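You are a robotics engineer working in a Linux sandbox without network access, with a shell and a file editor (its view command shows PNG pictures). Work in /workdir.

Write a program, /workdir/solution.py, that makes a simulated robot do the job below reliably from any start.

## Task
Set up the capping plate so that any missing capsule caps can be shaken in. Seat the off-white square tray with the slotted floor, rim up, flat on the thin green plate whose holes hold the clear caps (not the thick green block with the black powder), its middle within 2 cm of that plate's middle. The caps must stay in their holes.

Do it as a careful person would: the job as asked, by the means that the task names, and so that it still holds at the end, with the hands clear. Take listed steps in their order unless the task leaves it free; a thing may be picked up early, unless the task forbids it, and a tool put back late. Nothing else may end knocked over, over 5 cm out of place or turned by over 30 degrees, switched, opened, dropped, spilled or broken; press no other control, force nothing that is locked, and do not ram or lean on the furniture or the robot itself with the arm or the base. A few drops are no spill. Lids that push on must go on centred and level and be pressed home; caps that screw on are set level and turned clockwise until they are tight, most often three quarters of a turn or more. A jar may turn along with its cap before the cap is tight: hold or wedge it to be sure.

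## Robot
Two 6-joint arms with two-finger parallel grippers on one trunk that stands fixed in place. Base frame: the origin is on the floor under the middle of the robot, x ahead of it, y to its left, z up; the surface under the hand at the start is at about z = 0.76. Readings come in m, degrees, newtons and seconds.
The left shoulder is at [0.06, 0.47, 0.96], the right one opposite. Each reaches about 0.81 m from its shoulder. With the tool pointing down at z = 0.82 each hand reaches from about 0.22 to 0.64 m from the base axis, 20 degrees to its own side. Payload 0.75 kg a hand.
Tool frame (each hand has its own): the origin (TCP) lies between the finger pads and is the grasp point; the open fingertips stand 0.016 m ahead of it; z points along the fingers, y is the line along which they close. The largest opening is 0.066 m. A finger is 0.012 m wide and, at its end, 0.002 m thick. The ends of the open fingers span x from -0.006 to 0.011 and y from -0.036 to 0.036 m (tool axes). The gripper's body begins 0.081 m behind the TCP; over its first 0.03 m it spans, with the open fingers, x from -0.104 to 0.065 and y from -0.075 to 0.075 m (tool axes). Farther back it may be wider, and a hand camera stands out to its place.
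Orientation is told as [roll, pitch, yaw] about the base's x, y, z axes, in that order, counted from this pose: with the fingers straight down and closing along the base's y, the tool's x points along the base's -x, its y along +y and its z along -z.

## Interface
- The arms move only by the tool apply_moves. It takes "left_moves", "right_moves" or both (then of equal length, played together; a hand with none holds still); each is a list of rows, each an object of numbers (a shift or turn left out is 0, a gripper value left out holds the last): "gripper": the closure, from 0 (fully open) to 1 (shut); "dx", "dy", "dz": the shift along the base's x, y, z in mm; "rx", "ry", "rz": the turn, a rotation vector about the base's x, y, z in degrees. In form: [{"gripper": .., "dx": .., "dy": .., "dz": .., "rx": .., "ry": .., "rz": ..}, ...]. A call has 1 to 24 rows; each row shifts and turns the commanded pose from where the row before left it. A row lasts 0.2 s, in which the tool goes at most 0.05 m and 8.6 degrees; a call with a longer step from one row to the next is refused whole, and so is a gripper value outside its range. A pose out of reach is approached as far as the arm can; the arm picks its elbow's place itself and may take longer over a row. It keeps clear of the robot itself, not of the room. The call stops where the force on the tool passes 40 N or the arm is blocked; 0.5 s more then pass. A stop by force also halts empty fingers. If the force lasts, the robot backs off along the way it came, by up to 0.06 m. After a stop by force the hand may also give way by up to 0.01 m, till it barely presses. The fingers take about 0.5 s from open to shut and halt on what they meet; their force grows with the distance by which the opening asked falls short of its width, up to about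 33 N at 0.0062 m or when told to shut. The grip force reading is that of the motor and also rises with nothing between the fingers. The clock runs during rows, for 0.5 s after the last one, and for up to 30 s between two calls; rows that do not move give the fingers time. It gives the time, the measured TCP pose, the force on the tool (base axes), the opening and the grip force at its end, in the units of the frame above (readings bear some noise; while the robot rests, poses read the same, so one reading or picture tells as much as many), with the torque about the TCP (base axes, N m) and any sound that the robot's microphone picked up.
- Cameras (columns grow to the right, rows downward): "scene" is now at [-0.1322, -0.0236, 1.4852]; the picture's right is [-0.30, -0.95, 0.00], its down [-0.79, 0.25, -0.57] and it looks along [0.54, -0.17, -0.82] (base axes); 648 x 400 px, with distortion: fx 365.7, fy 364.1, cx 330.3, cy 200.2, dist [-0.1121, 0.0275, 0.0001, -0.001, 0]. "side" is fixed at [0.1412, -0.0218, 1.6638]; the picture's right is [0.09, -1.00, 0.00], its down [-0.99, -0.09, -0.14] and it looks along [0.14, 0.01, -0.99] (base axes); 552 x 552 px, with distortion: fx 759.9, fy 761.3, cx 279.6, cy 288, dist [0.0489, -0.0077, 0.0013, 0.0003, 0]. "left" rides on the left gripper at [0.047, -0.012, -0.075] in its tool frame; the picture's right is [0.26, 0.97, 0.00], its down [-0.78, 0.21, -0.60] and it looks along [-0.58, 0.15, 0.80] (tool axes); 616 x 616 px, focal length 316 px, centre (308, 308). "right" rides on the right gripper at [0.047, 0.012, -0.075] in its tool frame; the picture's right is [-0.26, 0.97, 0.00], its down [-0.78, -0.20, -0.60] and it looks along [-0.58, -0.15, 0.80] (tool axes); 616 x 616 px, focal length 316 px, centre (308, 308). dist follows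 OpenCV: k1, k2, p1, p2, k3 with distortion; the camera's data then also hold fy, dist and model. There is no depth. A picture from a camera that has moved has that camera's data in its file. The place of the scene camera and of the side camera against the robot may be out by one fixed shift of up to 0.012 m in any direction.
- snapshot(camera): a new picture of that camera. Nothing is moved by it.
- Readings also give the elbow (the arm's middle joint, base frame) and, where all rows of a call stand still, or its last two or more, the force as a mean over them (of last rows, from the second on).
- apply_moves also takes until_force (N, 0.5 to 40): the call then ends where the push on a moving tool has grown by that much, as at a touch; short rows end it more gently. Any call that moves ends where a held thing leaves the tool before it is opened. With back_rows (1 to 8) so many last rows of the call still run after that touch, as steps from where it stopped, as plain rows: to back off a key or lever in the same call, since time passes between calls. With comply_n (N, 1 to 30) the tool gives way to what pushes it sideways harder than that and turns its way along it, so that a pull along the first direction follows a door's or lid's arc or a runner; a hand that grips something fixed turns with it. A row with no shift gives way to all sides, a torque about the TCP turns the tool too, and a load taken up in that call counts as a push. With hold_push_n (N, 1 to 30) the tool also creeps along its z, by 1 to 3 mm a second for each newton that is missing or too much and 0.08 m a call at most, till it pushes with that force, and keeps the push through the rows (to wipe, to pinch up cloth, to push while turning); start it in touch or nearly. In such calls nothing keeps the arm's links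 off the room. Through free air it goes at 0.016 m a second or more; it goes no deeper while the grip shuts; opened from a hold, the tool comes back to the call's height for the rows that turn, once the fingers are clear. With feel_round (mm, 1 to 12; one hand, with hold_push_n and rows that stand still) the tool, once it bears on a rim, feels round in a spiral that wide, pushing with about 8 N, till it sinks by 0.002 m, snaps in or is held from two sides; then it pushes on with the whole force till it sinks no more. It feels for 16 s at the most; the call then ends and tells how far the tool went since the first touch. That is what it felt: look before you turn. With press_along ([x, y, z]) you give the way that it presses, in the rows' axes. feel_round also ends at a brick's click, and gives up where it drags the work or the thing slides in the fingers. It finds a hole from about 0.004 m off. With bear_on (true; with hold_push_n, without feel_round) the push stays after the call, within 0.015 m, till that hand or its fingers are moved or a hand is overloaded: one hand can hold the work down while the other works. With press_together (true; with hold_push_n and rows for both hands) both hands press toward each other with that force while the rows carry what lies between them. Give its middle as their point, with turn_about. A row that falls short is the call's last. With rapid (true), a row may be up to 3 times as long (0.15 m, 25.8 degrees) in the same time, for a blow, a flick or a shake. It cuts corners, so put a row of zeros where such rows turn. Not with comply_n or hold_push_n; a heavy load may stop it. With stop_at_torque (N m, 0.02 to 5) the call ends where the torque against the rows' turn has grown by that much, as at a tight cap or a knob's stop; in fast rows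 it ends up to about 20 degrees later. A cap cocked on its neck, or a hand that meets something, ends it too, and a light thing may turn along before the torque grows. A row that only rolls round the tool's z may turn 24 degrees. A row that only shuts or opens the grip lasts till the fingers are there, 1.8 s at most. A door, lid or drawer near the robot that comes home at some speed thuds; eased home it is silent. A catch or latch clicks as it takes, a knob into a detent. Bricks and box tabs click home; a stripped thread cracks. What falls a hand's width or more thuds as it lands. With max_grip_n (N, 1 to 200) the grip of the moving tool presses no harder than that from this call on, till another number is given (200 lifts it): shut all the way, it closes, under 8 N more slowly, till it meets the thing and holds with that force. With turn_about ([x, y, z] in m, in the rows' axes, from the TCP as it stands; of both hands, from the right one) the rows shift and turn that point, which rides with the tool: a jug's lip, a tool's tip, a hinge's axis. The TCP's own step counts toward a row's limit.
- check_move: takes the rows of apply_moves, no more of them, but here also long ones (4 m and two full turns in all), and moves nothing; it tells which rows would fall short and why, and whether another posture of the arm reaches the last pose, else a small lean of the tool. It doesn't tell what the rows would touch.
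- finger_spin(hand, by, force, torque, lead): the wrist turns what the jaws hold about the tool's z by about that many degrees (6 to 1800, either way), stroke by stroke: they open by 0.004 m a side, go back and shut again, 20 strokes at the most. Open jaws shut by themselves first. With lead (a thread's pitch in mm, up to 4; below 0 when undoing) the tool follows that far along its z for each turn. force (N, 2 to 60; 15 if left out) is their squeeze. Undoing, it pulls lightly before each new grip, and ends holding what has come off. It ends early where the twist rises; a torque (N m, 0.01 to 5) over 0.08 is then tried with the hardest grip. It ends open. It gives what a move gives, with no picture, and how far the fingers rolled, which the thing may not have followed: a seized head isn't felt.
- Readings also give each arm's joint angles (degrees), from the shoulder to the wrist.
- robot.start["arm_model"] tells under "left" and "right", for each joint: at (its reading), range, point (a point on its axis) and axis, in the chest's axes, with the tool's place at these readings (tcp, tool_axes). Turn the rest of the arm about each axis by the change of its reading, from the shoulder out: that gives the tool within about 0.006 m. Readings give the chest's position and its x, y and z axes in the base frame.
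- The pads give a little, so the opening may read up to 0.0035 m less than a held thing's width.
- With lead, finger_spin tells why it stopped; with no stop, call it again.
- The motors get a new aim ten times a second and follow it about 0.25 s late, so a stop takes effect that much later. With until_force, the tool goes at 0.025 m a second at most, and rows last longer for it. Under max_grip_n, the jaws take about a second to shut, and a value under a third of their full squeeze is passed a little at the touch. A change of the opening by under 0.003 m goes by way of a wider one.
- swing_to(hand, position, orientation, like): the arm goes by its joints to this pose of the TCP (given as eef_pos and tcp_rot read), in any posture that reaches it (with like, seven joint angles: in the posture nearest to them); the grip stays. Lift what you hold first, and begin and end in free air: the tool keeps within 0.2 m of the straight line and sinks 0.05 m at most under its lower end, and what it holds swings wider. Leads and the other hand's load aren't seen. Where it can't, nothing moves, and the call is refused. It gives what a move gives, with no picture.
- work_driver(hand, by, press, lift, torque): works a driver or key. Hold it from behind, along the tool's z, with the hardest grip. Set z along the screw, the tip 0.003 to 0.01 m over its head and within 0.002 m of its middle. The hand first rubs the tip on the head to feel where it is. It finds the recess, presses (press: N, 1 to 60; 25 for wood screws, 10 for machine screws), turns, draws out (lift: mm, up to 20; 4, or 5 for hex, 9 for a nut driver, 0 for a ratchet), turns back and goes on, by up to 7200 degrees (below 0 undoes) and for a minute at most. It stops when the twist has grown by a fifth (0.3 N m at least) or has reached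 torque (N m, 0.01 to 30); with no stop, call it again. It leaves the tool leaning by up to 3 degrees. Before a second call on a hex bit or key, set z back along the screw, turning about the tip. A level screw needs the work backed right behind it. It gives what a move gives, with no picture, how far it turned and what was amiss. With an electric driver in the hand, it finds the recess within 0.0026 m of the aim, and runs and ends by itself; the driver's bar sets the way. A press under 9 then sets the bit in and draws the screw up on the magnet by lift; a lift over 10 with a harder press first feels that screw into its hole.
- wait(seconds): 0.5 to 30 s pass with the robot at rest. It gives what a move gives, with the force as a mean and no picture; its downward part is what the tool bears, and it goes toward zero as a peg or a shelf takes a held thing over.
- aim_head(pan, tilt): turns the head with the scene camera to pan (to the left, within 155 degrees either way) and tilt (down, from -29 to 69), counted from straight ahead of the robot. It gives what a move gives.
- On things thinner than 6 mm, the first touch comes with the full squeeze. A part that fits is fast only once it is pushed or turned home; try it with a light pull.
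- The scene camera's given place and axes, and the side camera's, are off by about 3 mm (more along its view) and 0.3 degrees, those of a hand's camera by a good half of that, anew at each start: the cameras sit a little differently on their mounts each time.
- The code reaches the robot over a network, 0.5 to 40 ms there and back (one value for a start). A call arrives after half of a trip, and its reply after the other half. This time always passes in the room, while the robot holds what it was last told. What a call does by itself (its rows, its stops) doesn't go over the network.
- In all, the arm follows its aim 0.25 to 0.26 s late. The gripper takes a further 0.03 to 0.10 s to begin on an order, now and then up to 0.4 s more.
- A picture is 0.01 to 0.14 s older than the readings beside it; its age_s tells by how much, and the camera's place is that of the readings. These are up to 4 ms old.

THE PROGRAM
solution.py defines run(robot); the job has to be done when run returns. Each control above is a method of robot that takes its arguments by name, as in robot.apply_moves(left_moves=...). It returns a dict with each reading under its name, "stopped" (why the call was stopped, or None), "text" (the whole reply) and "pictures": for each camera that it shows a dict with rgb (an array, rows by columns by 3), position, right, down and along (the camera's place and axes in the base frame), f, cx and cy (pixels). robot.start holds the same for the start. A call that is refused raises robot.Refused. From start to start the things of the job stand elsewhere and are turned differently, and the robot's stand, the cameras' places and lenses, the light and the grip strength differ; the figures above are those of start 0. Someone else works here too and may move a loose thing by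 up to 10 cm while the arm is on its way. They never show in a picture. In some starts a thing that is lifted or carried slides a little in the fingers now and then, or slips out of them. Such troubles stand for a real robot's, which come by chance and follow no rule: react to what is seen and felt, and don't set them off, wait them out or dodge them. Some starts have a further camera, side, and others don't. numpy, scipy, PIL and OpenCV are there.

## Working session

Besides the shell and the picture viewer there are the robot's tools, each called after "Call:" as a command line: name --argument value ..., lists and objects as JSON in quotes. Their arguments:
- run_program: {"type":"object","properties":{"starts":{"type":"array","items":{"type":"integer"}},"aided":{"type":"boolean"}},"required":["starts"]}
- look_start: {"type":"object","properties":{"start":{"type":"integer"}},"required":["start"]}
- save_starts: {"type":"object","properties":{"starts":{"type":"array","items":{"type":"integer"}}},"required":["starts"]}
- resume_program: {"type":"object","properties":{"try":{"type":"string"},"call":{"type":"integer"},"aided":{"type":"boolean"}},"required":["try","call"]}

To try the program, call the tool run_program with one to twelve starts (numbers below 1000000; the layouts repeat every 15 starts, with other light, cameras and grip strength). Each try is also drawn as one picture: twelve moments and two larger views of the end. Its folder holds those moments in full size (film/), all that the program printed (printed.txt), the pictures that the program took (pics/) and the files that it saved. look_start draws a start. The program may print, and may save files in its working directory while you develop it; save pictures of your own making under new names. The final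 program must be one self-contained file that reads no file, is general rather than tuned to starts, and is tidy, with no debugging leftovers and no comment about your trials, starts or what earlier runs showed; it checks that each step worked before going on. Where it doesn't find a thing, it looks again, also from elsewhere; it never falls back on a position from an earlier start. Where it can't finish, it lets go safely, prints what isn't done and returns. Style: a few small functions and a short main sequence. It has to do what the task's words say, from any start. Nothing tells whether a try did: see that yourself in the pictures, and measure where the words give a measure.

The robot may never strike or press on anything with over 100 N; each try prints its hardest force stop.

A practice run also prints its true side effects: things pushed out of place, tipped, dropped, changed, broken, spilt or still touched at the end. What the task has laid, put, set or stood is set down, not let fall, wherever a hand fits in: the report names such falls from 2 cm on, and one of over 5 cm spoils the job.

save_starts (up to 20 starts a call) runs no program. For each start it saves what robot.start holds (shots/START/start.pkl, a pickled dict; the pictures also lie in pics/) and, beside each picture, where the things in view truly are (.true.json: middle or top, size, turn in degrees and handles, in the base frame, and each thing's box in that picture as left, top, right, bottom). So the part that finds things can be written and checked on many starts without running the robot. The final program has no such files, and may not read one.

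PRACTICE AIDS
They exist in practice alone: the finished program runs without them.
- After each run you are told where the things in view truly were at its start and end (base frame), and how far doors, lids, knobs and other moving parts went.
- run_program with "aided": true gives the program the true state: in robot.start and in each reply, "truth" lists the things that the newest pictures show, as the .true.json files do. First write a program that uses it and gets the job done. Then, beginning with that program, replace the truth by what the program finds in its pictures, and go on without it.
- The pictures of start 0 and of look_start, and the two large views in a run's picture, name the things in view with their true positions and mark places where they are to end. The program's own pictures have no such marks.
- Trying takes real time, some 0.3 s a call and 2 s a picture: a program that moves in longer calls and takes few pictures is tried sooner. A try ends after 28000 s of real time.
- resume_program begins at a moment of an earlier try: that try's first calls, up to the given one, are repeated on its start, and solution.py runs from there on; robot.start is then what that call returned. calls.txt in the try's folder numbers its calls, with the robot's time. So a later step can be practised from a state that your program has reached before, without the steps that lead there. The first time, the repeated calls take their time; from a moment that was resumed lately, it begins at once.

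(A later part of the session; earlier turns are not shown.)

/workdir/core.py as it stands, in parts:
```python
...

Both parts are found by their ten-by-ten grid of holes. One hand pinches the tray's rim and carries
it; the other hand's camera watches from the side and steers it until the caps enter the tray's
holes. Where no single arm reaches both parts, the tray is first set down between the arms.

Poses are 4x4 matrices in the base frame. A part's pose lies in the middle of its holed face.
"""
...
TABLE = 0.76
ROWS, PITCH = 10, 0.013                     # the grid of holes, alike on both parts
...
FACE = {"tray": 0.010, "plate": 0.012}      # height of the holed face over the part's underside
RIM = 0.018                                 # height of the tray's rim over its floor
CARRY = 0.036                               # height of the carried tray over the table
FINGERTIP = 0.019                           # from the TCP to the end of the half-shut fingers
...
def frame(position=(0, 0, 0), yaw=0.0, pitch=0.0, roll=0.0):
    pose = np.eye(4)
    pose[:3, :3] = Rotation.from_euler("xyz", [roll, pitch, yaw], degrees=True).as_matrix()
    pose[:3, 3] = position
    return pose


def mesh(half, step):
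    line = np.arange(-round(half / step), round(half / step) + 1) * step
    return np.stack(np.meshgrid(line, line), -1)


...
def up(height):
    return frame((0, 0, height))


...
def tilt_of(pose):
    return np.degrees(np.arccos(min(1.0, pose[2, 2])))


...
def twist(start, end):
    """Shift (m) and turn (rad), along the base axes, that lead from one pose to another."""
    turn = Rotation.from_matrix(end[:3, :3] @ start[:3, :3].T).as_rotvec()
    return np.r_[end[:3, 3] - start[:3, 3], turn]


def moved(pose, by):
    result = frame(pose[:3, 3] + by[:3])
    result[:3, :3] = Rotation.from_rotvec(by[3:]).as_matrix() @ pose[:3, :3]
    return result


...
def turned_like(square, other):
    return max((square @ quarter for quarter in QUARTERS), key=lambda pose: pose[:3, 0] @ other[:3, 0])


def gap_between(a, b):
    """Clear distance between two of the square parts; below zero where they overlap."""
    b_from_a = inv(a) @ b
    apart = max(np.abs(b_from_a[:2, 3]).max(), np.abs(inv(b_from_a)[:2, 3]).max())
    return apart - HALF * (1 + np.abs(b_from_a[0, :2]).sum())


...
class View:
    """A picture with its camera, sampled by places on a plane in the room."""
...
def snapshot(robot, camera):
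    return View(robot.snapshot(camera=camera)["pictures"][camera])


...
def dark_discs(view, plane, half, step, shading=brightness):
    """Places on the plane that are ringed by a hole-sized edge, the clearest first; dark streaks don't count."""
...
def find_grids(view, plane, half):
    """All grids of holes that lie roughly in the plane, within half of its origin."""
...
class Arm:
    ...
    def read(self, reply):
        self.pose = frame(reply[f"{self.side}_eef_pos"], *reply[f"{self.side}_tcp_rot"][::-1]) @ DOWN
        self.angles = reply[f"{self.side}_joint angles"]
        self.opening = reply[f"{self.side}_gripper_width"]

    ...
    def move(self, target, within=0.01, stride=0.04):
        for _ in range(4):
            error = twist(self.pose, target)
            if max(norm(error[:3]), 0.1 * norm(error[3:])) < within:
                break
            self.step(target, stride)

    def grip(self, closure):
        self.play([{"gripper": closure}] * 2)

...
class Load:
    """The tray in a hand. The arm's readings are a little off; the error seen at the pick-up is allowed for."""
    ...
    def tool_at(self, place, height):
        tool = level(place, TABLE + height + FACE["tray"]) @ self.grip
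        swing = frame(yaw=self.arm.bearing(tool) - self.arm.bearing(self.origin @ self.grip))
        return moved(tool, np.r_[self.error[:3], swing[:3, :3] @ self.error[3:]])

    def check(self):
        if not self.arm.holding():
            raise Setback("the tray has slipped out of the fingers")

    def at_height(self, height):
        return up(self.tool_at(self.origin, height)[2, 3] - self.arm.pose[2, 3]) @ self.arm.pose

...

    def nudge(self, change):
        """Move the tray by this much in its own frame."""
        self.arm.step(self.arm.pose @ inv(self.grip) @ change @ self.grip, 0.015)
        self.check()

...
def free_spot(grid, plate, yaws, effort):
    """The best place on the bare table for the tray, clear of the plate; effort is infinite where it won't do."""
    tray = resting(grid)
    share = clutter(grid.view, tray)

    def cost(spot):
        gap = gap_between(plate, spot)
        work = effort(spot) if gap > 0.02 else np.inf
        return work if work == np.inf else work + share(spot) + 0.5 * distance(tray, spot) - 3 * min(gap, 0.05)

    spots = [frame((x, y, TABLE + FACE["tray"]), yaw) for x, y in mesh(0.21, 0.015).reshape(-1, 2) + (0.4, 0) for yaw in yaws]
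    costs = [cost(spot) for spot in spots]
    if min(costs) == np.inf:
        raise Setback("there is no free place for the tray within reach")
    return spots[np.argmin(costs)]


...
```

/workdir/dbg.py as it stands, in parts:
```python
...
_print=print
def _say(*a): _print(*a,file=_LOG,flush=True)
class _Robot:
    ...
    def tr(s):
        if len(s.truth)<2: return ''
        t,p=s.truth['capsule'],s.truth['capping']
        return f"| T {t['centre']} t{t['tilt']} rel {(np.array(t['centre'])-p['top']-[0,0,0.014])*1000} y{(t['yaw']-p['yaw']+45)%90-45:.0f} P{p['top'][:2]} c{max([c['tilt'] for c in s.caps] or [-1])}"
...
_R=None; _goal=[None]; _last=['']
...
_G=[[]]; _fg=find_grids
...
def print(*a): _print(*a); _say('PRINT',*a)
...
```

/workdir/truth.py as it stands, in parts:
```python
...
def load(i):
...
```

Call:
run_program --starts '[107,112]' --aided true

```text
start 107: the program ran to its end; ended at 129 s after 144 calls; force stops 0; side effects: none; picture: runs/017_start107/film.png
truly, at the start (base frame, m): capsule shaker tray middle [0.47, 0.183, 0.774], turned -142.0 degrees; capping plate face top [0.395, -0.153, 0.772], turned -91.0 degrees; capsule cap middle [0.337, -0.12, 0.77], turned 2.0 degrees; capsule cap middle [0.363, -0.146, 0.77], turned -95.0 degrees; capsule cap middle [0.337, -0.094, 0.77], turned -170.0 degrees; capping plate middle [0.395, -0.153, 0.766], turned -91.0 degrees; middle plate middle [0.727, 0.086, 0.764], turned -91.0 degrees
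truly, at the end (base frame, m): capsule shaker tray middle [0.395, -0.153, 0.786], turned 179.0 degrees; capping plate face top [0.395, -0.153, 0.772], turned -91.0 degrees; capsule cap middle [0.336, -0.21, 0.77], turned 157.0 degrees; capsule cap middle [0.349, -0.21, 0.77], turned -13.0 degrees; capsule cap middle [0.336, -0.197, 0.77], turned -31.0 degrees; capping plate middle [0.395, -0.153, 0.766], turned -91.0 degrees
truly, parts that move: sprung hole plate slides from 0 (shut) to 14 (open) mm: -0 at the start, -0 to -0 on the way, -0 at the end
Looking again: the tray has slipped out of the fingers
STOP 53 stopped in row 2 (right hand): the held thing left the tool; the commanded pose is now the measured 
Looking again: the right hand was stopped: stopped in row 2 (right hand): the held thing left the tool; the commanded pose is now the measured one
[141 122.3] seat (2, 'OFF [ 0.1 -0.  -0.5] y-0.3 t0.3') | T [0.395, -0.153, 0.786] t0 rel [0. 0. 0.] y0 P[0.395, -0.153] c4
The tray is seated on the capping plate.

start 112: the program ran to its end; ended at 133 s after 151 calls; force stops 0; side effects: none; picture: runs/017_start112/film.png
truly, at the start (base frame, m): capsule shaker tray middle [0.396, 0.197, 0.774], turned 108.0 degrees; capping plate face top [0.444, -0.077, 0.772], turned 125.0 degrees; capsule cap middle [0.363, -0.062, 0.77], turned 162.0 degrees; capsule cap middle [0.377, -0.083, 0.77], turned 44.0 degrees; capsule cap middle [0.385, -0.094, 0.77], turned -111.0 degrees; capsule cap middle [0.381, -0.065, 0.77], turned -22.0 degrees; capsule cap middle [0.373, -0.055, 0.77], turned -165.0 degrees; capsule cap middle [0.388, -0.076, 0.77], turned 65.0 degrees; capsule cap middle [0.396, -0.087, 0.77], turned 17.0 degrees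; capsule cap middle [0.392, -0.058, 0.77], turned 128.0 degrees; capsule cap middle [0.384, -0.047, 0.77], turned 145.0 degrees; capsule cap middle [0.399, -0.069, 0.77], turned 47.0 degrees; capsule cap middle [0.403, -0.097, 0.77], turned -158.0 degrees; capsule cap middle [0.402, -0.051, 0.77], turned 50.0 degrees; capsule cap middle [0.395, -0.04, 0.77], turned -14.0 degrees; capsule cap middle [0.41, -0.061, 0.77], turned 5.0 degrees
truly, at the end (base frame, m): capsule shaker tray middle [0.444, -0.078, 0.788], turned -145.0 degrees; capping plate face top [0.444, -0.077, 0.772], turned 124.0 degrees; capping plate middle [0.444, -0.077, 0.766], turned 124.0 degrees; kitchen scale tare button middle [0.6, -0.469, 0.779], slid to -0.0 (shut 0.0, open 0.002); sprung hole plate middle [0.66, 0.4, 0.793], slid to -0.0 (shut 0.0, open 0.014); powder guard frame middle [0.66, 0.4, 0.802], turned -90.0 degrees; body plate middle [0.66, 0.4, 0.784], turned -90.0 degrees; middle plate middle [0.627, 0.136, 0.764], turned -91.0 degrees; pill box's Monday lid middle [0.572, -0.604, 0.784], turned to -0.0 degrees (shut 0.0, open 125.0); kitchen scale middle [0.69, -0.42, 0.769], turned -94.0 degrees
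truly, parts that move: sprung hole plate slides from 0 (shut) to 14 (open) mm: -0 at the start, -0 to -0 on the way, -0 at the end; pill box's Monday lid turns from 0 (shut) to 125 (open) degrees: -0 at the start, -0 to -0 on the way, -0 at the end; pill box's Tuesday lid turns from 0 (shut) to 125 (open) degrees: -0 at the start, -0 to -0 on the way, -0 at the end; pill box's Wednesday lid turns from 0 (shut) to 125 (open) degrees: -0 at the start, -0 to -0 on the way, -0 at the end; kitchen scale tare button slides from 0 (shut) to 2 (open) mm: -0 at the start, -0 to -0 on the way, -0 at the end
STOP 53 stopped in row 3 (right hand): the held thing left the tool; the commanded pose is now the measured 
Looking again: the right hand was stopped: stopped in row 3 (right hand): the held thing left the tool; the commanded pose is now the measured one
[148 126.3] seat (2, 'OFF [ 0.1 -0.7  0.8] y0.0 t1.3') | T [0.444, -0.078, 0.788] t1 rel [ 0. -1.  2.] y1 P[0.444, -0.077] c3
The tray is seated on the capping plate.
```

```bash
cd /workdir && cp core_v3.py solution.py && ls runs/017_start107/*.pkl | wc -l && cat > t21.py <<'EOF'
import pickle, glob, sys, numpy as np
from PIL import Image
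ims=[]
for r,ks in (("017_start107",(1,5,9)),("017_start112",(1,9,22))):
    for k in ks:
        d=pickle.load(open(f"runs/{r}/look{k:03d}.pkl","rb")); ims.append(Image.fromarray(d['own']['rgb'])); print(r,k,d['side'],d['tag'])
W=Image.new("RGB",(616*3,616*2))
for k,i in enumerate(ims): W.paste(i,(616*(k%3),616*(k//3)))
W.resize((1386,924)).save("m_own.png")
EOF
python t21.py
```

```text
27
017_start107 1 left picked
017_start107 5 left check
017_start107 9 right picked
017_start112 1 left picked
017_start112 9 right check
017_start112 22 right check
```

View /workdir/m_own.png

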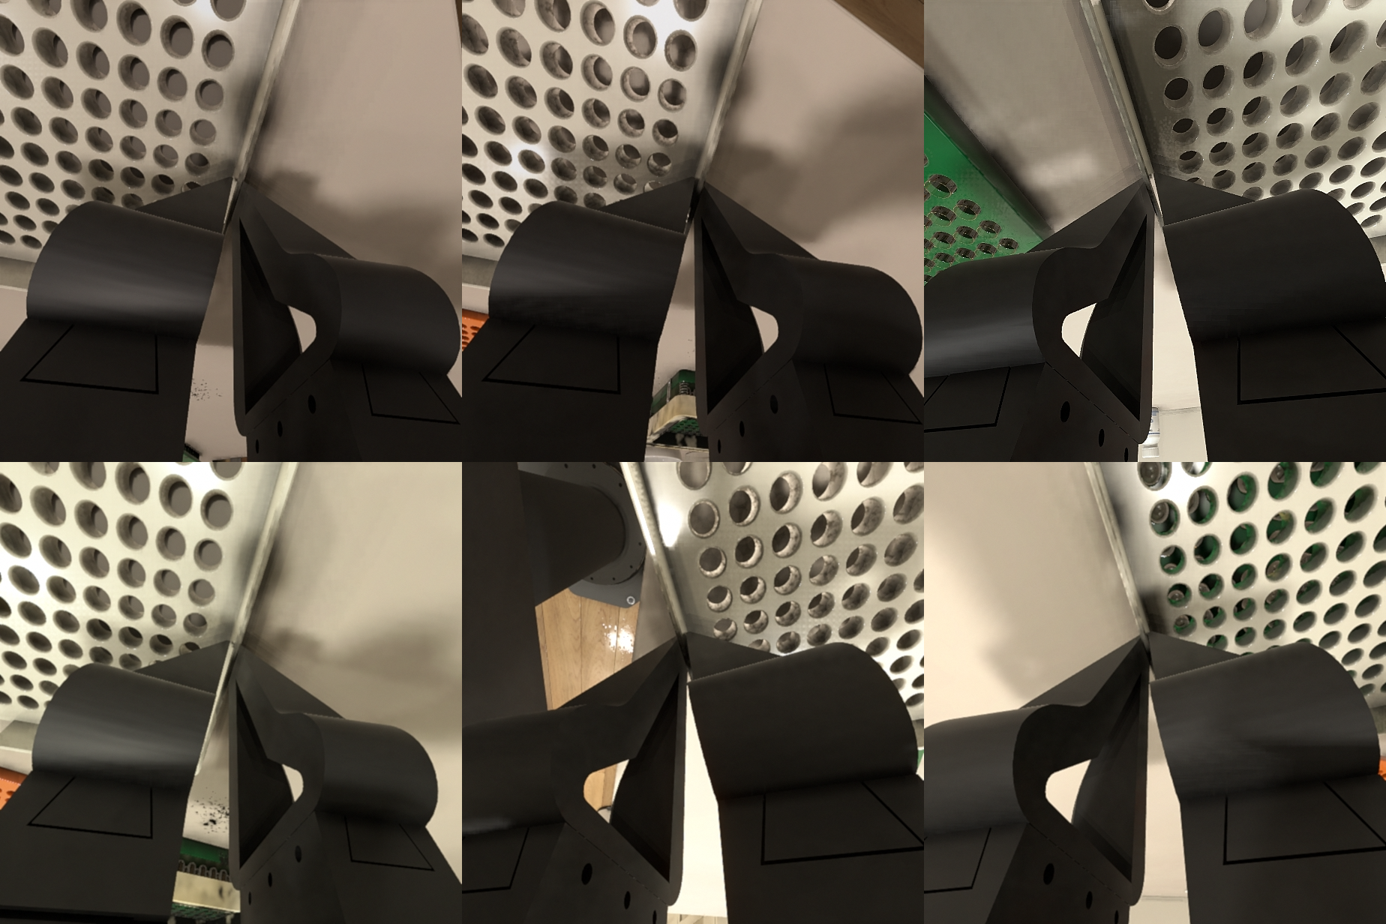

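```bash
cd /workdir && cat > t22.py <<'EOF'
import pickle, glob, sys, numpy as np
from core import *
np.set_printoptions(precision=1, suppress=True, linewidth=220)
for r in sys.argv[1:]:
    for f in sorted(glob.glob(f"runs/{r}/look*.pkl")):
        d=pickle.load(open(f,"rb")); v=View(d['own']); exp=d['tool']@inv(d['grip'])
        s=f"{f[-7:-4]} {d['side'][0]} {d['tag'][:2]} "
        if d['truth']:
            T=d['truth'][0]; s+=f"true {(np.array(T['centre'])-[0,0,0.004]-d['exp'][:3,3])*1000} t{T['tilt']} "
        gs=find_grids(v,exp,0.1)
        s+=f"| own n{len(dark_discs(v,exp,0.1,PITCH/16))} "
        for g in gs:
            P=turned_like(g.pose,exp); o=inv(exp)@P; o[:2,3]=(o[:2,3]+PITCH/2)%PITCH-PITCH/2
            e=twist(exp,exp@o); s+=f"{g.kind} {int(g.holes)} {e[:3]*1000} {np.degrees(e[3:])} "
        v=View(d['scene']); gs=[g for g in find_grids(v,d['exp'],0.12) if g.kind=='tray']
        if gs:
            g=max(gs,key=lambda g:g.holes); e=twist(d['exp'],turned_like(g.pose,d['exp'])); s+=f"| head {int(g.holes)} {int(g.lead)} {e[:3]*1000} {np.degrees(e[3:])}"
        print(s)
EOF
python t22.py 017_start107 017_start112
```

```text
001 l pi true [-1.9  0.1 -0.8] t0 | own n39 tray 35 [-1.6 -0.3  0.7] [0.4 0.1 0. ] | head 87 26 [-2.  -1.7  2.3] [ 0.1 -0.1 -0. ]
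002 l ch true [-2.8  0.1 -1. ] t1 | own n37 tray 35 [-1.  -0.8 -0.6] [ 1.4 -0.1 -0.1] | head 89 19 [-3.7 -2.4  3.3] [ 0.2  0.2 -0.2]
003 l ch true [-1.9  0.9 -0.9] t1 | own n41 tray 36 [-1.3 -0.6  0. ] [1.3 0.1 0.1] | head 92 23 [-3.2 -1.4  3.2] [ 0.6  0.1 -0. ]
004 l ch true [-1.8  1.2 -2. ] t1 | own n42 tray 37 [-1.4 -0.1 -0.8] [ 0.5 -0.4 -0.1] | head 95 20 [-3.8 -0.7  3.9] [ 1.   0.3 -0.1]
005 l ch true [-1.7  2.  -2.6] t1 | own n43 tray 34 [-1.3  0.  -1.1] [-0.1 -0.4 -0. ] | head 98 31 [-2.4  0.2  1.9] [ 1.1 -0.1 -0.2]
006 l ch true [-1.7  2.6 -2.7] t1 | own n39 tray 34 [-1.4  0.3 -0.7] [ 0.4 -0.4 -0.1] | head 99 27 [-1.7  0.8  1.4] [ 1.7 -0.4 -0.2]
007 r pi true [-2.5  3.5 -0.2] t0 | own n34 tray 33 [-0.4  1.7 -0.8] [-0.3 -0.6 -0.4] | head 88 21 [-4.3  1.5  6.2] [ 0.1  0.2 -0.3]
008 r ch true [ -2.6  -0.8 -37. ] t0 | own n1 | head 95 23 [ -4.1  -2.6 -31.8] [-0.3 -0.   0.4]
009 r pi true [-2.4  3.3 -0.4] t0 | own n31 tray 29 [-0.9  1.1 -0.1] [-1.  -0.7 -0.7] | head 83 19 [-4.4  1.3  5.3] [ 0.3  0.  -0. ]
010 r ch true [-3.  3.  0.] t0 | own n30 tray 26 [-0.6  1.6 -0.3] [-1.3 -0.1  0.1] | head 85 17 [-2.9  1.4  3.8] [-0.1 -0.   0.1]
011 r ch true [-2.9  3.4 -1.1] t0 | own n32 tray 25 [ 0.1  1.8 -1.3] [-0.9 -1.2 -0.4] | head 86 22 [-1.9  1.6  2.4] [-0.3 -0.2  0.1]
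012 r ch true [-2.8  3.5 -0.7] t1 | own n34 tray 28 [ 0.2  2.  -1.6] [-0.6 -0.8  0. ] | head 93 17 [-3.   1.6  3.8] [-0.4 -0.4 -0. ]
013 r ch true [-2.6  4.2 -1.2] t1 | own n35 tray 31 [-0.8  1.5 -0.4] [-0.5  0.1 -0.1] | head 92 16 [-5.4  1.7  6.1] [ 0.2  0.1 -0.2]
014 r ch true [-2.7  3.5 -2. ] t1 | own n33 tray 31 [-0.6  1.3 -1.1] [-0.6 -0.2 -0.3] | head 94 20 [-3.1  1.9  2.7] [-0.  -0.5 -0.1]
015 r ch true [-3.   3.7 -1.4] t1 | own n34 tray 31 [-0.9  1.  -0.4] [-0.3 -0.2 -0. ] | head 95 24 [-4.9  1.8  5.2] [ 0.2 -0.  -0.2]
016 r ch true [-2.5  3.7 -1.1] t1 | own n35 tray 28 [-0.6  1.1 -0.6] [-0.6 -0.3 -0.3] | head 97 19 [-4.9  2.   4.9] [-0.2 -0.1 -0.2]
017 r ch true [-2.5  3.8 -1.5] t1 | own n32 tray 28 [-0.5  1.4 -0.8] [-1.3 -0.9 -0.2] | head 96 23 [-5.2  2.3  5.6] [-0.4  0.1 -0.1]
018 r ch true [-3.   4.6 -0.8] t1 | own n33 tray 28 [-0.2  2.2 -1.1] [-0.5 -0.4 -0.1] | head 95 26 [-4.3  2.1  3.6] [ 0.2  0.  -0.1]
019 r ch true [-4.   3.6 -0.8] t1 | own n32 tray 28 [-0.1  1.7 -1.3] [-0.4 -1.1 -0.2] | head 96 27 [-5.8  1.6  5.4] [ 0.   0.  -0.2]
020 r ch true [-3.4  4.6 -1.6] t1 | own n32 tray 28 [-0.3  1.9 -1.5] [-1.2 -1.  -0.3] | head 96 23 [-5.4  2.3  5. ] [-0.1  0.1 -0.3]
021 r ch true [-3.1  3.8 -1.5] t1 | own n33 tray 26 [-0.7  1.2 -0.7] [-0.5 -0.4 -0.4] | head 95 22 [-5.   2.1  5.1] [-0.1  0.2 -0.3]
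022 r ch true [-3.   3.6 -1.5] t1 | own n35 tray 28 [-0.3  1.9 -1.1] [-1.2 -0.4 -0.6] | head 95 24 [-5.   1.5  5.3] [-0.  -0.2 -0.2]
023 r ch true [-2.6  3.7 -1.2] t0 | own n36 tray 33 [-0.5  1.4 -0.8] [-0.1 -0.2 -0. ] | head 96 21 [-5.6  2.   6.1] [-0.3  0.1 -0.3]
024 r ch true [-2.5  3.8 -1.3] t0 | own n36 tray 33 [-0.3  1.6 -0.8] [-0.6 -0.3 -0.3] | head 96 26 [-4.1  1.8  4.3] [ 0.  -0.  -0.1]
025 r ch true [-2.5  3.7 -1.7] t0 | own n37 tray 33 [-0.4  1.6 -0.8] [-0.3  0.1 -0.2] | head 96 24 [-5.3  2.1  5.7] [-0.  -0.  -0.2]
026 r ch true [-2.7  3.8  0.8] t2 | own n33 tray 31 [-0.9  1.4  1.4] [ 0.6 -0.4 -0. ] | head 94 27 [-5.6  2.1  7.9] [ 1.5 -0.4 -0.1]
001 l pi true [-0.2 -2.4 -0.8] t0 | own n39 tray 35 [ 0.1 -1.9 -0.6] [ 0.1 -0.2  0.1] | head 96 29 [ 1.6 -3.5 -0.9] [ 0.1 -0.1  0.1]
002 l ch true [ 1.2 -1.8 -2. ] t1 | own n39 tray 34 [ 0.8 -1.7 -1.8] [ 0.5 -0.2  0.4] | head 97 29 [ 2.3 -2.5 -2. ] [ 0.5 -0.   0.2]
003 l ch true [ 1.  -0.8 -1.7] t1 | own n43 tray 36 [ 0.6 -1.7 -1.8] [ 1.3 -0.1  0.4] | head 94 31 [ 3.  -1.5 -2. ] [ 0.9 -0.2  0.2]
004 l ch true [ 2.4 -0.7 -1.5] t1 | own n40 tray 35 [ 0.6 -1.7 -1.6] [ 1.7 -0.1  0.5] | head 94 35 [ 3.9 -1.2 -2.6] [ 0.8 -0.5  0.2]
005 l ch true [ 3.2 -0.6 -0.9] t1 | own n39 tray 35 [ 0.6 -1.7 -1.6] [1.5 0.3 0.4] | head 88 23 [ 5.5 -0.4 -2.7] [ 1.  -1.2  0.1]
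006 l ch true [ 3.7  0.8 -0.3] t0 | own n43 tray 36 [ 0.9 -1.5 -2.3] [1.6 0.3 0.6] | head 83 22 [ 5.2  0.  -0.6] [ 1.2 -1.1  0.3]
007 r pi true [-1.3  0.9 -0.4] t0 | own n34 tray 30 [-1.  -1.  -0.6] [-1.1 -0.2 -0.2] | head 28 9 [ 0.9  0.5 -2.4] [1.5 0.  0.1]
008 r pi true [-1.6  0.8 -0.7] t0 | own n32 tray 28 [-1.4 -0.8 -0.1] [-0.7  0.1 -0.1] | head 28 20 [ 2.8  1.  -5.1] [ 0.6 -0.9  0.2]
009 r ch true [-1.1  0.2 -2.8] t1 | own n27 tray 24 [ 0.2 -1.2 -3.2] [0.  0.2 0.1] | head 33 11 [-2.7 -1.2  3.4] [-2.2  0.8 -0.2]
010 r ch true [-1.   0.8 -3.8] t2 | own n29 tray 25 [-0.7 -1.  -2.7] [-1.7  1.   0. ] | head 50 14 [-0.6  0.4 -2.2] [-1.1  1.2 -0.2]
011 r ch true [-0.2  1.8 -3.8] t3 | own n30 tray 24 [-0.2 -0.8 -3.3] [-1.6  0.5  0. ] | head 62 14 [-0.2  1.3 -3. ] [-1.1  1.2 -0.3]
012 r ch true [-0.6  3.9 -5.1] t3 | own n30 tray 25 [-0.7 -1.  -1.7] [-1.8  0.6  0.4] | head 79 21 [ 0.1  2.7 -3.9] [-1.1  1.3 -0.2]
013 r ch true [-0.9  5.  -5.1] t3 | own n33 tray 25 [ 0.1 -0.6 -3.4] [-2.5 -0.7 -0.2] | head 92 24 [-0.   4.2 -4.2] [-0.7  1.4 -0.2]
014 r ch true [-0.9  6.1 -4.9] t3 | own n32 tray 24 [ 0.3 -0.5 -3.7] [-1.7 -0.9 -0. ] | head 96 22 [-1.9  6.  -2.1] [-1.1  1.3 -0.4]
015 r ch true [ -1.4   8.6 -10.7] t4 | own n36 tray 33 [ 0.1 -1.5 -6.5] [-2.7  1.1 -0.1] | head 100 27 [-2.   7.4 -8.6] [-2.4  2.5 -0.4]
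016 r ch true [ -1.4   9.7 -10. ] t5 | own n36 tray 32 [ 0.5 -0.5 -7.7] [-2.4  0.7 -0.1] | head 100 20 [-1.6  9.1 -9.6] [-2.7  1.6 -0.5]
017 r ch true [ -2.   11.8 -10.4] t4 | own n33 tray 30 [ 0.7 -0.5 -7.4] [-2.6  0.3 -0.2] | head 100 22 [-2.4 10.8 -9.4] [-2.6  1.1 -0.4]
018 r ch true [ -1.   11.8 -10.4] t4 | own n35 tray 30 [ 1.5 -0.5 -7.8] [-2.3  0.4  0. ] | head 100 23 [-1.4 10.4 -9.4] [-2.5  1.1 -0.2]
019 r ch true [ -2.1  10.5 -10.1] t4 | own n36 tray 31 [ 0.8 -0.3 -7.2] [-2.8 -0.1 -0.2] | head 100 23 [-2.   9.9 -9.6] [-2.6  1.  -0.3]
020 r ch true [ -2.1  10.2 -10.3] t4 | own n35 tray 32 [ 0.8 -0.7 -7. ] [-2.3  0.2  0.1] | head 100 16 [-2.7  9.4 -8.4] [-2.7  0.9 -0.3]
021 r ch true [ -2.1  10.2 -10.2] t5 | own n35 tray 32 [ 0.9 -0.8 -7.4] [-2.3  0.6 -0.1] | head 100 18 [-2.   8.9 -8.9] [-2.7  1.  -0.2]
022 r ch true [ -2.1  10.4 -11.4] t0 | own n36 tray 32 [ 0.7  0.1 -7.5] [-2.6  1.3 -0. ] | head 100 24 [-2.4 10.3 -9.5] [-2.6  0.8 -0.2]
023 r ch true [ -1.5  11.  -10.6] t1 | own n37 tray 32 [ 0.6  0.1 -7.8] [-2.3  0.8  0.1] | head 100 25 [-3.1 10.6 -8.4] [-2.7  1.  -0.1]
024 r ch true [ -1.   11.3 -10.5] t0 | own n36 tray 32 [ 1.1 -0.3 -7.1] [-3.   0.7  0.1] | head 100 24 [-1.9 10.4 -9.8] [-2.9  0.8 -0.2]
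025 r ch true [ -2.1  11.3 -11.2] t0 | own n37 tray 32 [ 0.9 -0.1 -7.6] [-2.6  0.4 -0. ] | head 100 25 [-3.1 10.6 -8.2] [-2.7  0.8 -0.2]
026 r ch true [ -2.   11.  -10.9] t0 | own n36 tray 33 [ 1.   0.  -8.3] [-2.5  0.4  0. ] | head 100 27 [-3.1 10.2 -8.7] [-2.9  0.8 -0.3]
027 r ch true [ -1.5  10.6 -11. ] t0 | own n36 tray 33 [ 1.2 -0.3 -7.7] [-2.7 -0.2 -0.1] | head 100 28 [-2.  10.5 -9.7] [-2.9  0.6 -0.2]
028 r ch true [-1.8 11.5 -9. ] t1 | own n37 tray 33 [ 0.6 -0.1 -6. ] [-2.2  0.5 -0. ] | head 100 27 [-2.8 11.1 -7.3] [-1.8  1.3 -0.1]
```

```bash
cd /workdir && python - <<'EOF'
s=open('core.py').read()
s=s.replace("CARRY = 0.036                               # height of the carried tray over the table",
            "CARRY = 0.043                               # height of the carried tray over the table")
old=s[s.index("    def at_height(self, height):"):s.index("    def nudge(self, change):")]
new='''    def has_slid(self):
        """Note by the hand's own camera how the tray sits in the fingers now, and tell whether that has changed."""
        self.check()
        view, held = snapshot(self.arm.robot, self.arm.side), self.arm.pose @ inv(self.grip)
        for sag in (0, 0.008):
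            for grid in find_grids(view, held @ up(-sag), 0.09):
                slide = inv(held) @ nearest_on_lattice(grid.pose, held)
                if grid.kind == "tray" and abs(slide[2, 3]) < 0.022 and tilt_of(slide) < 15:
                    self.grip = inv(slide) @ self.grip
                    return abs(slide[2, 3]) > 0.003 or tilt_of(slide) > 2.5
        return False

    def hold_at(self, pose):
        """Bring the tray to this pose, and back to it if it slides in the fingers on the way."""
        for _ in range(3):
            self.arm.move(pose @ self.grip, 0.005, 0.03)
            if not self.has_slid():
                return

    def at_height(self, height):
        return up(self.tool_at(self.origin, height)[2, 3] - self.arm.pose[2, 3]) @ self.arm.pose

    def carry(self, place):
        """Lift the tray and bring it over that place in short, level legs."""
        self.arm.move(self.at_height(CARRY), 0.005, 0.02)
        start = self.arm.pose @ inv(self.grip)
        way = twist(start, self.tool_at(place, CARRY) @ inv(self.grip))
        legs = int(max(norm(way[:3]) / 0.04, norm(way[3:]) / 0.3)) + 1
        for leg in range(legs + 1):
            self.hold_at(moved(start, way * leg / legs))

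'''
s=s.replace(old,new)
s=s.replace('''def gap_between(a, b):''','''def nearest_on_lattice(pose, other):
    """The pose, turned by quarters and shifted by whole holes, that lies nearest to the other."""
    pose = turned_like(pose, other)
    return pose @ frame((*np.round((inv(pose) @ other)[:2, 3] / PITCH) * PITCH, 0))


def gap_between(a, b):''')
s=s.replace('''    spots = [frame((x, y, TABLE + FACE["tray"]), yaw) for x, y in mesh(0.21, 0.015).reshape(-1, 2) + (0.4, 0) for yaw in yaws]
''','''    places = mesh(0.21, 0.015).reshape(-1, 2) + (0.4, 0)
    spots = [frame((*xy, TABLE + FACE["tray"]), yaw) for xy, yaw in product(places, yaws)]
''')
s=s.replace('''Both parts are found by their ten-by-ten grid of holes. One hand pinches the tray's rim and carries
it; the other hand's camera watches from the side and steers it until the caps enter the tray's
holes. Where no single arm reaches both parts, the tray is first set down between the arms.
''','''Both parts are found by their ten-by-ten grid of holes. One hand pinches the tray's rim and carries
it, keeping it level by its own camera; the other hand's camera watches from the side and steers it
until the caps enter the tray's holes. Where no single arm reaches both parts, the tray is first
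set down between the arms.
''')
open('core.py','w').write(s)
EOF
cat > exp_slide.py <<'EOF'

_hs=Load.has_slid
def _h(self):
    g0=self.grip.copy(); r=_hs(self); sl=g0@inv(self.grip)
    _say(f"[{_R.n} {_R.t}] SLID {int(r)} {'same' if (g0==self.grip).all() else ''} {sl[:3,3]*1000} t{tilt_of(sl):.1f} {[(g.kind,int(g.holes)) for g in _G[0]]} {_R.tr()}")
    if r: _print(f"[{_R.n}] slide {sl[:3,3]*1000} t{tilt_of(sl):.1f}")
    return r
Load.has_slid=_h
EOF
cat core.py dbg.py exp_slide.py > solution.py; python -c "import ast;ast.parse(open('solution.py').read())"; awk 'length>120{print FILENAME": "FNR": "length}' core.py
```

```text
(no output)
```

Call:
run_program --starts '[107,111,112]' --aided true

```text
start 107: the program ran to its end; ended at 130 s after 119 calls; force stops 0; side effects: none; picture: runs/018_start107/film.png
truly, at the start (base frame, m): capsule shaker tray middle [0.47, 0.183, 0.774], turned -142.0 degrees; capping plate face top [0.395, -0.153, 0.772], turned -91.0 degrees; capsule cap middle [0.337, -0.12, 0.77], turned 2.0 degrees; capsule cap middle [0.363, -0.146, 0.77], turned -95.0 degrees; capsule cap middle [0.337, -0.094, 0.77], turned -170.0 degrees; capping plate middle [0.395, -0.153, 0.766], turned -91.0 degrees; middle plate middle [0.727, 0.086, 0.764], turned -91.0 degrees
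truly, at the end (base frame, m): capsule shaker tray middle [0.395, -0.151, 0.787], turned 179.0 degrees; capping plate face top [0.395, -0.151, 0.772], turned -91.0 degrees; capping plate middle [0.395, -0.151, 0.766], turned -91.0 degrees
truly, parts that move: sprung hole plate slides from 0 (shut) to 14 (open) mm: -0 at the start, -0 to -0 on the way, -0 at the end
Looking again: the tray has slipped out of the fingers
STOP 15 stopped in row 2 (left hand): the held thing left the tool; the commanded pose is now the measured o
Looking again: the left hand was stopped: stopped in row 2 (left hand): the held thing left the tool; the commanded pose is now the measured one
[70] slide [ 0.3  0.1 -3.1] t2.4
[115 121.7] seat (2, 'OFF [0.  2.2 0.2] y-0.2 t1.2') | T [0.395, -0.151, 0.787] t1 rel [0. 0. 1.] y0 P[0.395, -0.151] c7
The tray is seated on the capping plate.

start 111: the program ran to its end; ended at 154 s after 136 calls; force stops 0; side effects: none; picture: runs/018_start111/film.png
truly, at the start (base frame, m): capsule shaker tray middle [0.372, 0.09, 0.774], turned 5.0 degrees; capping plate face top [0.372, -0.149, 0.772], turned 112.0 degrees; capsule cap middle [0.371, -0.199, 0.77], turned -116.0 degrees; capsule cap middle [0.366, -0.186, 0.77], turned 165.0 degrees; capsule cap middle [0.359, -0.203, 0.77], turned 52.0 degrees; capsule cap middle [0.383, -0.194, 0.77], turned 42.0 degrees; capsule cap middle [0.378, -0.182, 0.77], turned 37.0 degrees; capsule cap middle [0.364, -0.215, 0.77], turned -31.0 degrees; capsule cap middle [0.388, -0.206, 0.77], turned -25.0 degrees; capsule cap middle [0.361, -0.174, 0.77], turned -139.0 degrees; capsule cap middle [0.347, -0.208, 0.77], turned -102.0 degrees; capsule cap middle [0.373, -0.17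, 0.77], turned -30.0 degrees; capsule cap middle [0.4, -0.201, 0.77], turned -17.0 degrees; capsule cap middle [0.385, -0.165, 0.77], turned -161.0 degrees; capsule cap middle [0.344, -0.167, 0.77], turned -26.0 degrees; capsule cap middle [0.368, -0.157, 0.77], turned 70.0 degrees
truly, at the end (base frame, m): capsule shaker tray middle [0.372, -0.149, 0.786], turned 112.0 degrees; capping plate face top [0.372, -0.149, 0.772], turned 112.0 degrees; capsule cap middle [0.334, -0.213, 0.77], turned 21.0 degrees; capsule cap middle [0.347, -0.208, 0.77], turned -95.0 degrees; capsule cap middle [0.342, -0.196, 0.77], turned 73.0 degrees; capsule cap middle [0.349, -0.179, 0.77], turned 93.0 degrees; capsule cap middle [0.351, -0.15, 0.77], turned -171.0 degrees; capping plate middle [0.372, -0.149, 0.766], turned 112.0 degrees; sprung hole plate middle [0.66, 0.3, 0.793], slid to -0.0 (shut 0.0, open 0.014); powder guard frame middle [0.66, 0.3, 0.802], turned -90.0 degrees; body plate middle [0.66, 0.3, 0.784], turned -90.0 degrees; kitchen scale tare button middle [0.6, -0.569, 0.779], slid to -0.0 (shut 0.0, open 0.002)
truly, parts that move: sprung hole plate slides from 0 (shut) to 14 (open) mm: -0 at the start, -0 to -0 on the way, -0 at the end; pill box's Monday lid turns from 0 (shut) to 125 (open) degrees: -0 at the start, -0 to -0 on the way, -0 at the end; pill box's Tuesday lid turns from 0 (shut) to 125 (open) degrees: -0 at the start, -0 to -0 on the way, -0 at the end; kitchen scale tare button slides from 0 (shut) to 2 (open) mm: -0 at the start, -0 to -0 on the way, -0 at the end
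Looking again: the tray has been moved
STOP 26 stopped in row 2 (left hand): the held thing left the tool; the commanded pose is now the measured o
Looking again: the left hand was stopped: stopped in row 2 (left hand): the held thing left the tool; the commanded pose is now the measured one
[132 146.1] seat (2, 'OFF [-0.3 -0.2 -0.5] y-0.5 t0.2') | T [0.372, -0.149, 0.786] t0 rel [0. 0. 0.] y0 P[0.372, -0.149] c8
The tray is seated on the capping plate.

start 112: the program ran to its end; ended at 169 s after 155 calls; force stops 0; side effects: none; picture: runs/018_start112/film.png
truly, at the start (base frame, m): capsule shaker tray middle [0.396, 0.197, 0.774], turned 108.0 degrees; capping plate face top [0.444, -0.077, 0.772], turned 125.0 degrees; capsule cap middle [0.363, -0.062, 0.77], turned 162.0 degrees; capsule cap middle [0.377, -0.083, 0.77], turned 44.0 degrees; capsule cap middle [0.385, -0.094, 0.77], turned -111.0 degrees; capsule cap middle [0.381, -0.065, 0.77], turned -22.0 degrees; capsule cap middle [0.373, -0.055, 0.77], turned -165.0 degrees; capsule cap middle [0.388, -0.076, 0.77], turned 65.0 degrees; capsule cap middle [0.396, -0.087, 0.77], turned 17.0 degrees; capsule cap middle [0.392, -0.058, 0.77], turned 128.0 degrees; capsule cap middle [0.384, -0.047, 0.77], turned 145.0 degrees; capsule cap middle [0.399, -0.069, 0.77], turned 47.0 degrees; capsule cap middle [0.403, -0.097, 0.77], turned -158.0 degrees; capsule cap middle [0.402, -0.051, 0.77], turned 50.0 degrees; capsule cap middle [0.395, -0.04, 0.77], turned -14.0 degrees; capsule cap middle [0.41, -0.061, 0.77], turned 5.0 degrees
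truly, at the end (base frame, m): capsule shaker tray middle [0.444, -0.077, 0.786], turned -146.0 degrees; capping plate face top [0.444, -0.077, 0.772], turned 124.0 degrees; capping plate middle [0.444, -0.077, 0.766], turned 124.0 degrees; kitchen scale tare button middle [0.6, -0.469, 0.779], slid to -0.0 (shut 0.0, open 0.002); sprung hole plate middle [0.66, 0.4, 0.793], slid to -0.0 (shut 0.0, open 0.014); powder guard frame middle [0.66, 0.4, 0.802], turned -90.0 degrees; body plate middle [0.66, 0.4, 0.784], turned -90.0 degrees; pill box's Monday lid middle [0.572, -0.604, 0.784], turned to -0.0 degrees (shut 0.0, open 125.0); middle plate middle [0.627, 0.136, 0.764], turned -91.0 degrees; kitchen scale middle [0.69, -0.42, 0.769], turned -94.0 degrees
truly, parts that move: sprung hole plate slides from 0 (shut) to 14 (open) mm: -0 at the start, -0 to -0 on the way, -0 at the end; pill box's Monday lid turns from 0 (shut) to 125 (open) degrees: -0 at the start, -0 to -0 on the way, -0 at the end; pill box's Tuesday lid turns from 0 (shut) to 125 (open) degrees: -0 at the start, -0 to -0 on the way, -0 at the end; pill box's Wednesday lid turns from 0 (shut) to 125 (open) degrees: -0 at the start, -0 to -0 on the way, -0 at the end; pill box's Thursday lid turns from 0 (shut) to 125 (open) degrees: -0 at the start, -0 to -0 on the way, -0 at the end; pill box's Friday lid turns from 0 (shut) to 125 (open) degrees: -0 at the start, -0 to -0 on the way, -0 at the end; kitchen scale tare button slides from 0 (shut) to 2 (open) mm: -0 at the start, -0 to -0 on the way, -0 at the end
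Looking again: the tray has been moved
[33] slide [-0.   0.3 -7.1] t0.8
[63] slide [-0.3 -0.4  0.2] t2.6
[79] slide [-0.3 -0.4 -5.7] t2.8
[92] slide [ -0.6  -2.7 -12.4] t7.2
[94] slide [  0.3  -3.8 -13. ] t9.8
[96] slide [  0.5  -4.4 -13.3] t9.6
STOP 98 stopped in row 9 (right hand): the held thing left the tool; the commanded pose is now the measured 
Looking again: the right hand was stopped: stopped in row 9 (right hand): the held thing left the tool; the commanded pose is now the measured one
[123] slide [-0.5 -0.4 -5. ] t1.9
[151 161.6] seat (2, 'OFF [ 0.  -0.1 -0.9] y-0.0 t0.4') | T [0.444, -0.077, 0.786] t0 rel [0. 0. 0.] y0 P[0.444, -0.077] c7
The tray is seated on the capping plate.
```

```bash
cd /workdir && sed -n '/^\[7[0-9] /,/^\[12[0-9] /p' runs/018_start112/log.txt | cut -c1-220 | head -70; grep -h SLID runs/018_start1*/log.txt | grep -c same; grep -h SLID runs/018_start1*/log.txt | wc -l; ls runs/018_start112/pics | tr '\n' ' ' | sed 's/[0-9]*_[a-z]*.json //g'
```

```text
[70 76.4]     step right [363.1 -95.5 829.7] err [0.8 1.2 0.6] [0.4 0.7 0. ] w0.0021 r0.476 j62
[71 76.4] SLID 0  [0.1 0.2 0.5] t0.3 [('tray', 24)] | T [0.386, -0.03, 0.813] t3 rel [-58.  47.  27.] y42 P[0.444, -0.077] c0
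[72 78.2]     step right [ 391.7 -131.3  830.7] err [-0.6  0.1  1.2] [0.5 0.8 0.1] w0.0021 r0.473 j44
[73 78.2] SLID 0  [ 0.1 -0.5  0.4] t2.0 [('tray', 25)] | T [0.399, -0.063, 0.813] t3 rel [-45.  14.  27.] y-36 P[0.444, -0.077] c0
[74 80.0]     step right [ 421.2 -162.2  824.2] err [-2.6  0.5 -3.6] [-0.3  0.4  0.1] w0.0021 r0.477 j26
[75 80.0] SLID 0  [-0.1  0.3  0.1] t1.2 [('tray', 27)] | T [0.411, -0.093, 0.808] t4 rel [-33. -16.  22.] y-23 P[0.444, -0.077] c0
[76 81.8]     step right [ 454.5 -190.6  829.9] err [ 1.4  0.1 -0.1] [ 0.3  0.5 -0.2] w0.0021 r0.486 j12
[77 81.8] SLID 0  [-0.   0.7 -0.6] t1.2 [('tray', 29)] | T [0.43, -0.124, 0.812] t3 rel [-14. -47.  26.] y-12 P[0.444, -0.077] c0
[78 83.6]     step right [ 479.9 -216.9  830.4] err [-1.1 -0.2 -1.2] [0.4 0.4 0.2] w0.0021 r0.493 j-4
[79 83.6] SLID 1  [-0.3 -0.4 -5.7] t2.8 [('tray', 31)] | T [0.441, -0.158, 0.806] t4 rel [ -3. -81.  20.] y0 P[0.444, -0.077] c0
[80 84.7]     step right [ 481.4 -216.9  840.4] err [2.  0.4 3.7] [-0.1 -0.4  0.1] w0.0021 r0.482 j-3
[81 84.7] SLID 0  [-0.2 -0.3  0.3] t0.5 [('tray', 30)] | T [0.445, -0.157, 0.815] t2 rel [  1. -80.  29.] y-1 P[0.444, -0.077] c0
[81 84.7] carry [ 445.5 -167.8  772. ] y34.5 t0.0 | T [0.445, -0.157, 0.815] t2 rel [  1. -80.  29.] y-1 P[0.444, -0.077] c0
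[83 91.0]     step left [401.8  19.9 962.6] err [  2.2   0.  -12.1] [1.5 0.5 0.1] w0.0663 r0.520 j-16
[84 92.1]     step left [399.5  18.1 980.8] err [-0.1 -1.8  6.1] [-0.7 -0.6 -0.3] w0.0663 r0.520 j-17
[85 92.1] plate[('tray', 63, 7), ('plate', 54, 17)] [448.7 -96.1 780.9] y35.6 t3.0 | T [0.444, -0.157, 0.816] t2 rel [  0. -80.  30.] y-1 P[0.444, -0.077] c0
[86 92.1] SLID 0  [-0.3  0.2  0.6] t0.3 [('tray', 31)] | T [0.444, -0.157, 0.816] t2 rel [  0. -80.  30.] y-1 P[0.444, -0.077] c0
[87 93.8]     step right [ 481.7 -188.4  836.1] err [ 0.8 -1.5 -2.8] [ 0.2 -0.1  0.1] w0.0021 r0.499 j-0
[88 93.8] SLID 0  [ 0.4  0.2 -1.5] t0.3 [('tray', 31)] | T [0.445, -0.129, 0.811] t2 rel [  1. -52.  25.] y0 P[0.444, -0.077] c0
[89 95.1]     step right [ 479.7 -157.4  838.5] err [-0.2  0.1 -0.1] [-0.5  0.1 -0.1] w0.0021 r0.515 j3
[90 95.1] SLID 0  [-0.3 -0.5  0.7] t0.6 [('tray', 34)] | T [0.444, -0.098, 0.813] t2 rel [  0. -21.  27.] y-1 P[0.444, -0.077] c0
[91 96.5]     step right [ 479.8 -127.2  835.8] err [ 0.6  0.1 -0.1] [0. 0. 0.] w0.0023 r0.531 j5
[92 96.5] SLID 1  [ -0.6  -2.7 -12.4] t7.2 [('tray', 41)] | T [0.445, -0.07, 0.799] t8 rel [ 1.  7. 13.] y0 P[0.444, -0.077] c0
[93 98.2]     step right [ 478.5 -128.2  840.9] err [-0.5  0.7  1.4] [-0.1 -0.1 -0.5] w0.0027 r0.519 j-0
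[94 98.2] SLID 1  [  0.3  -3.8 -13. ] t9.8 [('tray', 51)] | T [0.445, -0.068, 0.8] t11 rel [ 1.  9. 14.] y0 P[0.444, -0.077] c3
[95 99.9]     step right [ 481.1 -130.3  838.5] err [ 0.1  0.3 -1. ] [-0.1 -0.1 -0.1] w0.0026 r0.521 j-10
[96 99.9] SLID 1  [  0.5  -4.4 -13.3] t9.6 [('tray', 46)] | T [0.445, -0.068, 0.8] t11 rel [ 1.  9. 14.] y1 P[0.444, -0.077] c3
[96 99.9] carry [445.5 -77.8 772. ] y34.5 t0.0 | T [0.445, -0.068, 0.8] t11 rel [ 1.  9. 14.] y1 P[0.444, -0.077] c3
[97 99.9] tray[('tray', 100, 31)] OFF [ 0.4  9.3 13.2] y-0.0 t11.2 | T [0.445, -0.068, 0.8] t11 rel [ 1.  9. 14.] y1 P[0.444, -0.077] c3
   STOP 98 stopped in row 9 (right hand): the held thing left the tool; the commanded pose is now the measured one
PRINT STOP 98 stopped in row 9 (right hand): the held thing left the tool; the commanded pose is now the measured 
PRINT Looking again: the right hand was stopped: stopped in row 9 (right hand): the held thing left the tool; the commanded pose is now the measured one
[101 106.5]     step right [ 488.3 -141.1  886.5] err [ 4.3  1.9 -0.8] [-0.3 -0.1 -0. ] w0.028 r0.524 j-16
[102 110.2]     step right [ 334.2 -317.  1017.6] err [ 4.2  3.  17.6] [-1.8 -1.1  1.2] w0.028 r0.391 j50
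[103 115.3]     step left [ 334.1  319.  1006.9] err [ 4.1 -1.   6.9] [ 1.9 -0.2 -0.3] w0.0663 r0.391 j50
[105 116.3] survey ('[437.2 -65.4 786.9] y-144.7 t0.3', '[445.5 -77.8 772. ] y-145.5 t0.0') | T [0.438, -0.065, 0.789] t0 rel [-6. 12.  3.] y1 P[0.444, -0.077] c4
[107 121.5]     step right [ 471.2 -145.4  874.6] err [ 1.5  0.2 -3.4] [0.6 0.5 0.2] w0.0663 r0.536 j2
[108 121.5] tray[('tray', 65, 7)] [437.6 -61.2 783.9] y35.2 t3.0 | T [0.438, -0.065, 0.789] t0 rel [-6. 12.  3.] y1 P[0.444, -0.077] c6
[109 123.1]     step right [ 478.  -120.8  850.5] err [0.6 1.7 1.3] [-0.2 -0.1 -0.2] w0.0663 r0.542 j6
[110 123.1] tray[('tray', 53, 5)] [436.1 -60.  783.3] y35.3 t3.5 | T [0.438, -0.065, 0.789] t0 rel [-6. 12.  3.] y1 P[0.444, -0.077] c4
[112 126.2]     step right [ 476.7 -123.6  819.5] err [-0.6 -1.8 -0.3] [-0.3  0.1  0.3] w0.0278 r0.536 j6
[113 127.6]     step right [ 477.5 -123.6  805.7] err [-0.5 -2.  -2.2] [0.1 0.2 0. ] w0.0278 r0.535 j6
[114 128.7]     step right [ 477.7 -121.2  807.5] err [-0.3  0.4 -0.4] [-0.   0.  -0.1] w0.0278 r0.535 j6
[115 129.8] pick_up ('right', 'lean', 0, 0.0022, array([-16.3,   6.4,   2.5]), array([ 1.2, -3.3, -0. ])) | T [0.438, -0.065, 0.789] t0 rel [-6. 12.  3.] y1 P[0.444, -0.077] c4
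[116 131.3]     step right [ 479.1 -119.8  837.1] err [ 0.7  1.  -2.1] [-0.1 -0.1 -0. ] w0.0022 r0.541 j6
[117 131.3] SLID 0  [-1.6  0.6 -0.6] t0.4 [('tray', 30)] | T [0.439, -0.064, 0.817] t1 rel [-5. 13. 31.] y1 P[0.444, -0.077] c4
[118 131.3] SLID 0  [ 0.  -0.  -0.2] t0.9 [('tray', 30)] | T [0.439, -0.064, 0.817] t1 rel [-5. 13. 31.] y1 P[0.444, -0.077] c4
[118 131.3] carry [450.9 -67.  770. ] y35.3 t0.0 | T [0.439, -0.064, 0.817] t1 rel [-5. 13. 31.] y1 P[0.444, -0.077] c4
[119 131.3] SLID 0  [-0.2 -0.   0.2] t0.5 [('tray', 30)] | T [0.439, -0.064, 0.817] t1 rel [-5. 13. 31.] y1 P[0.444, -0.077] c4
[120 132.8]     step right [ 478.2 -153.   841.8] err [0.7 0.9 4.2] [0.1 0.  0.2] w0.0022 r0.518 j3
0
83
000_left.png 000_right.png 000_scene.png 000_side.png 005_scene.png 008_left.png 011_left.png 018_scene.png 021_left.png 024_left.png 031_left.png 033_left.png 034_left.png 036_left.png 039_left.png 041_left.png 043_left.png 045_left.png 055_scene.png 059_right.png 061_right.png 069_right.png 070_right.png 071_right.png 074_right.png 076_right.png 078_right.png 080_right.png 083_right.png 085_right.png 087_right.png 090_right.png 092_right.png 094_right.png 099_left.png 100_right.png 102_right.png 104_right.png 107_right.png 109_right.png 111_right.png 112_left.png 123_scene.png 126_right.png 129_right.png 137_right.png 138_right.png 139_right.png 141_right.png 143_right.png 144_right.png 146_right.png 151_left.png 152_right.png 154_right.png 156_right.png 158_right.png 159_left.png 161_left.png 164_left.png 166_left.png 168_left.png 174_left.png 178_scene.png 
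```

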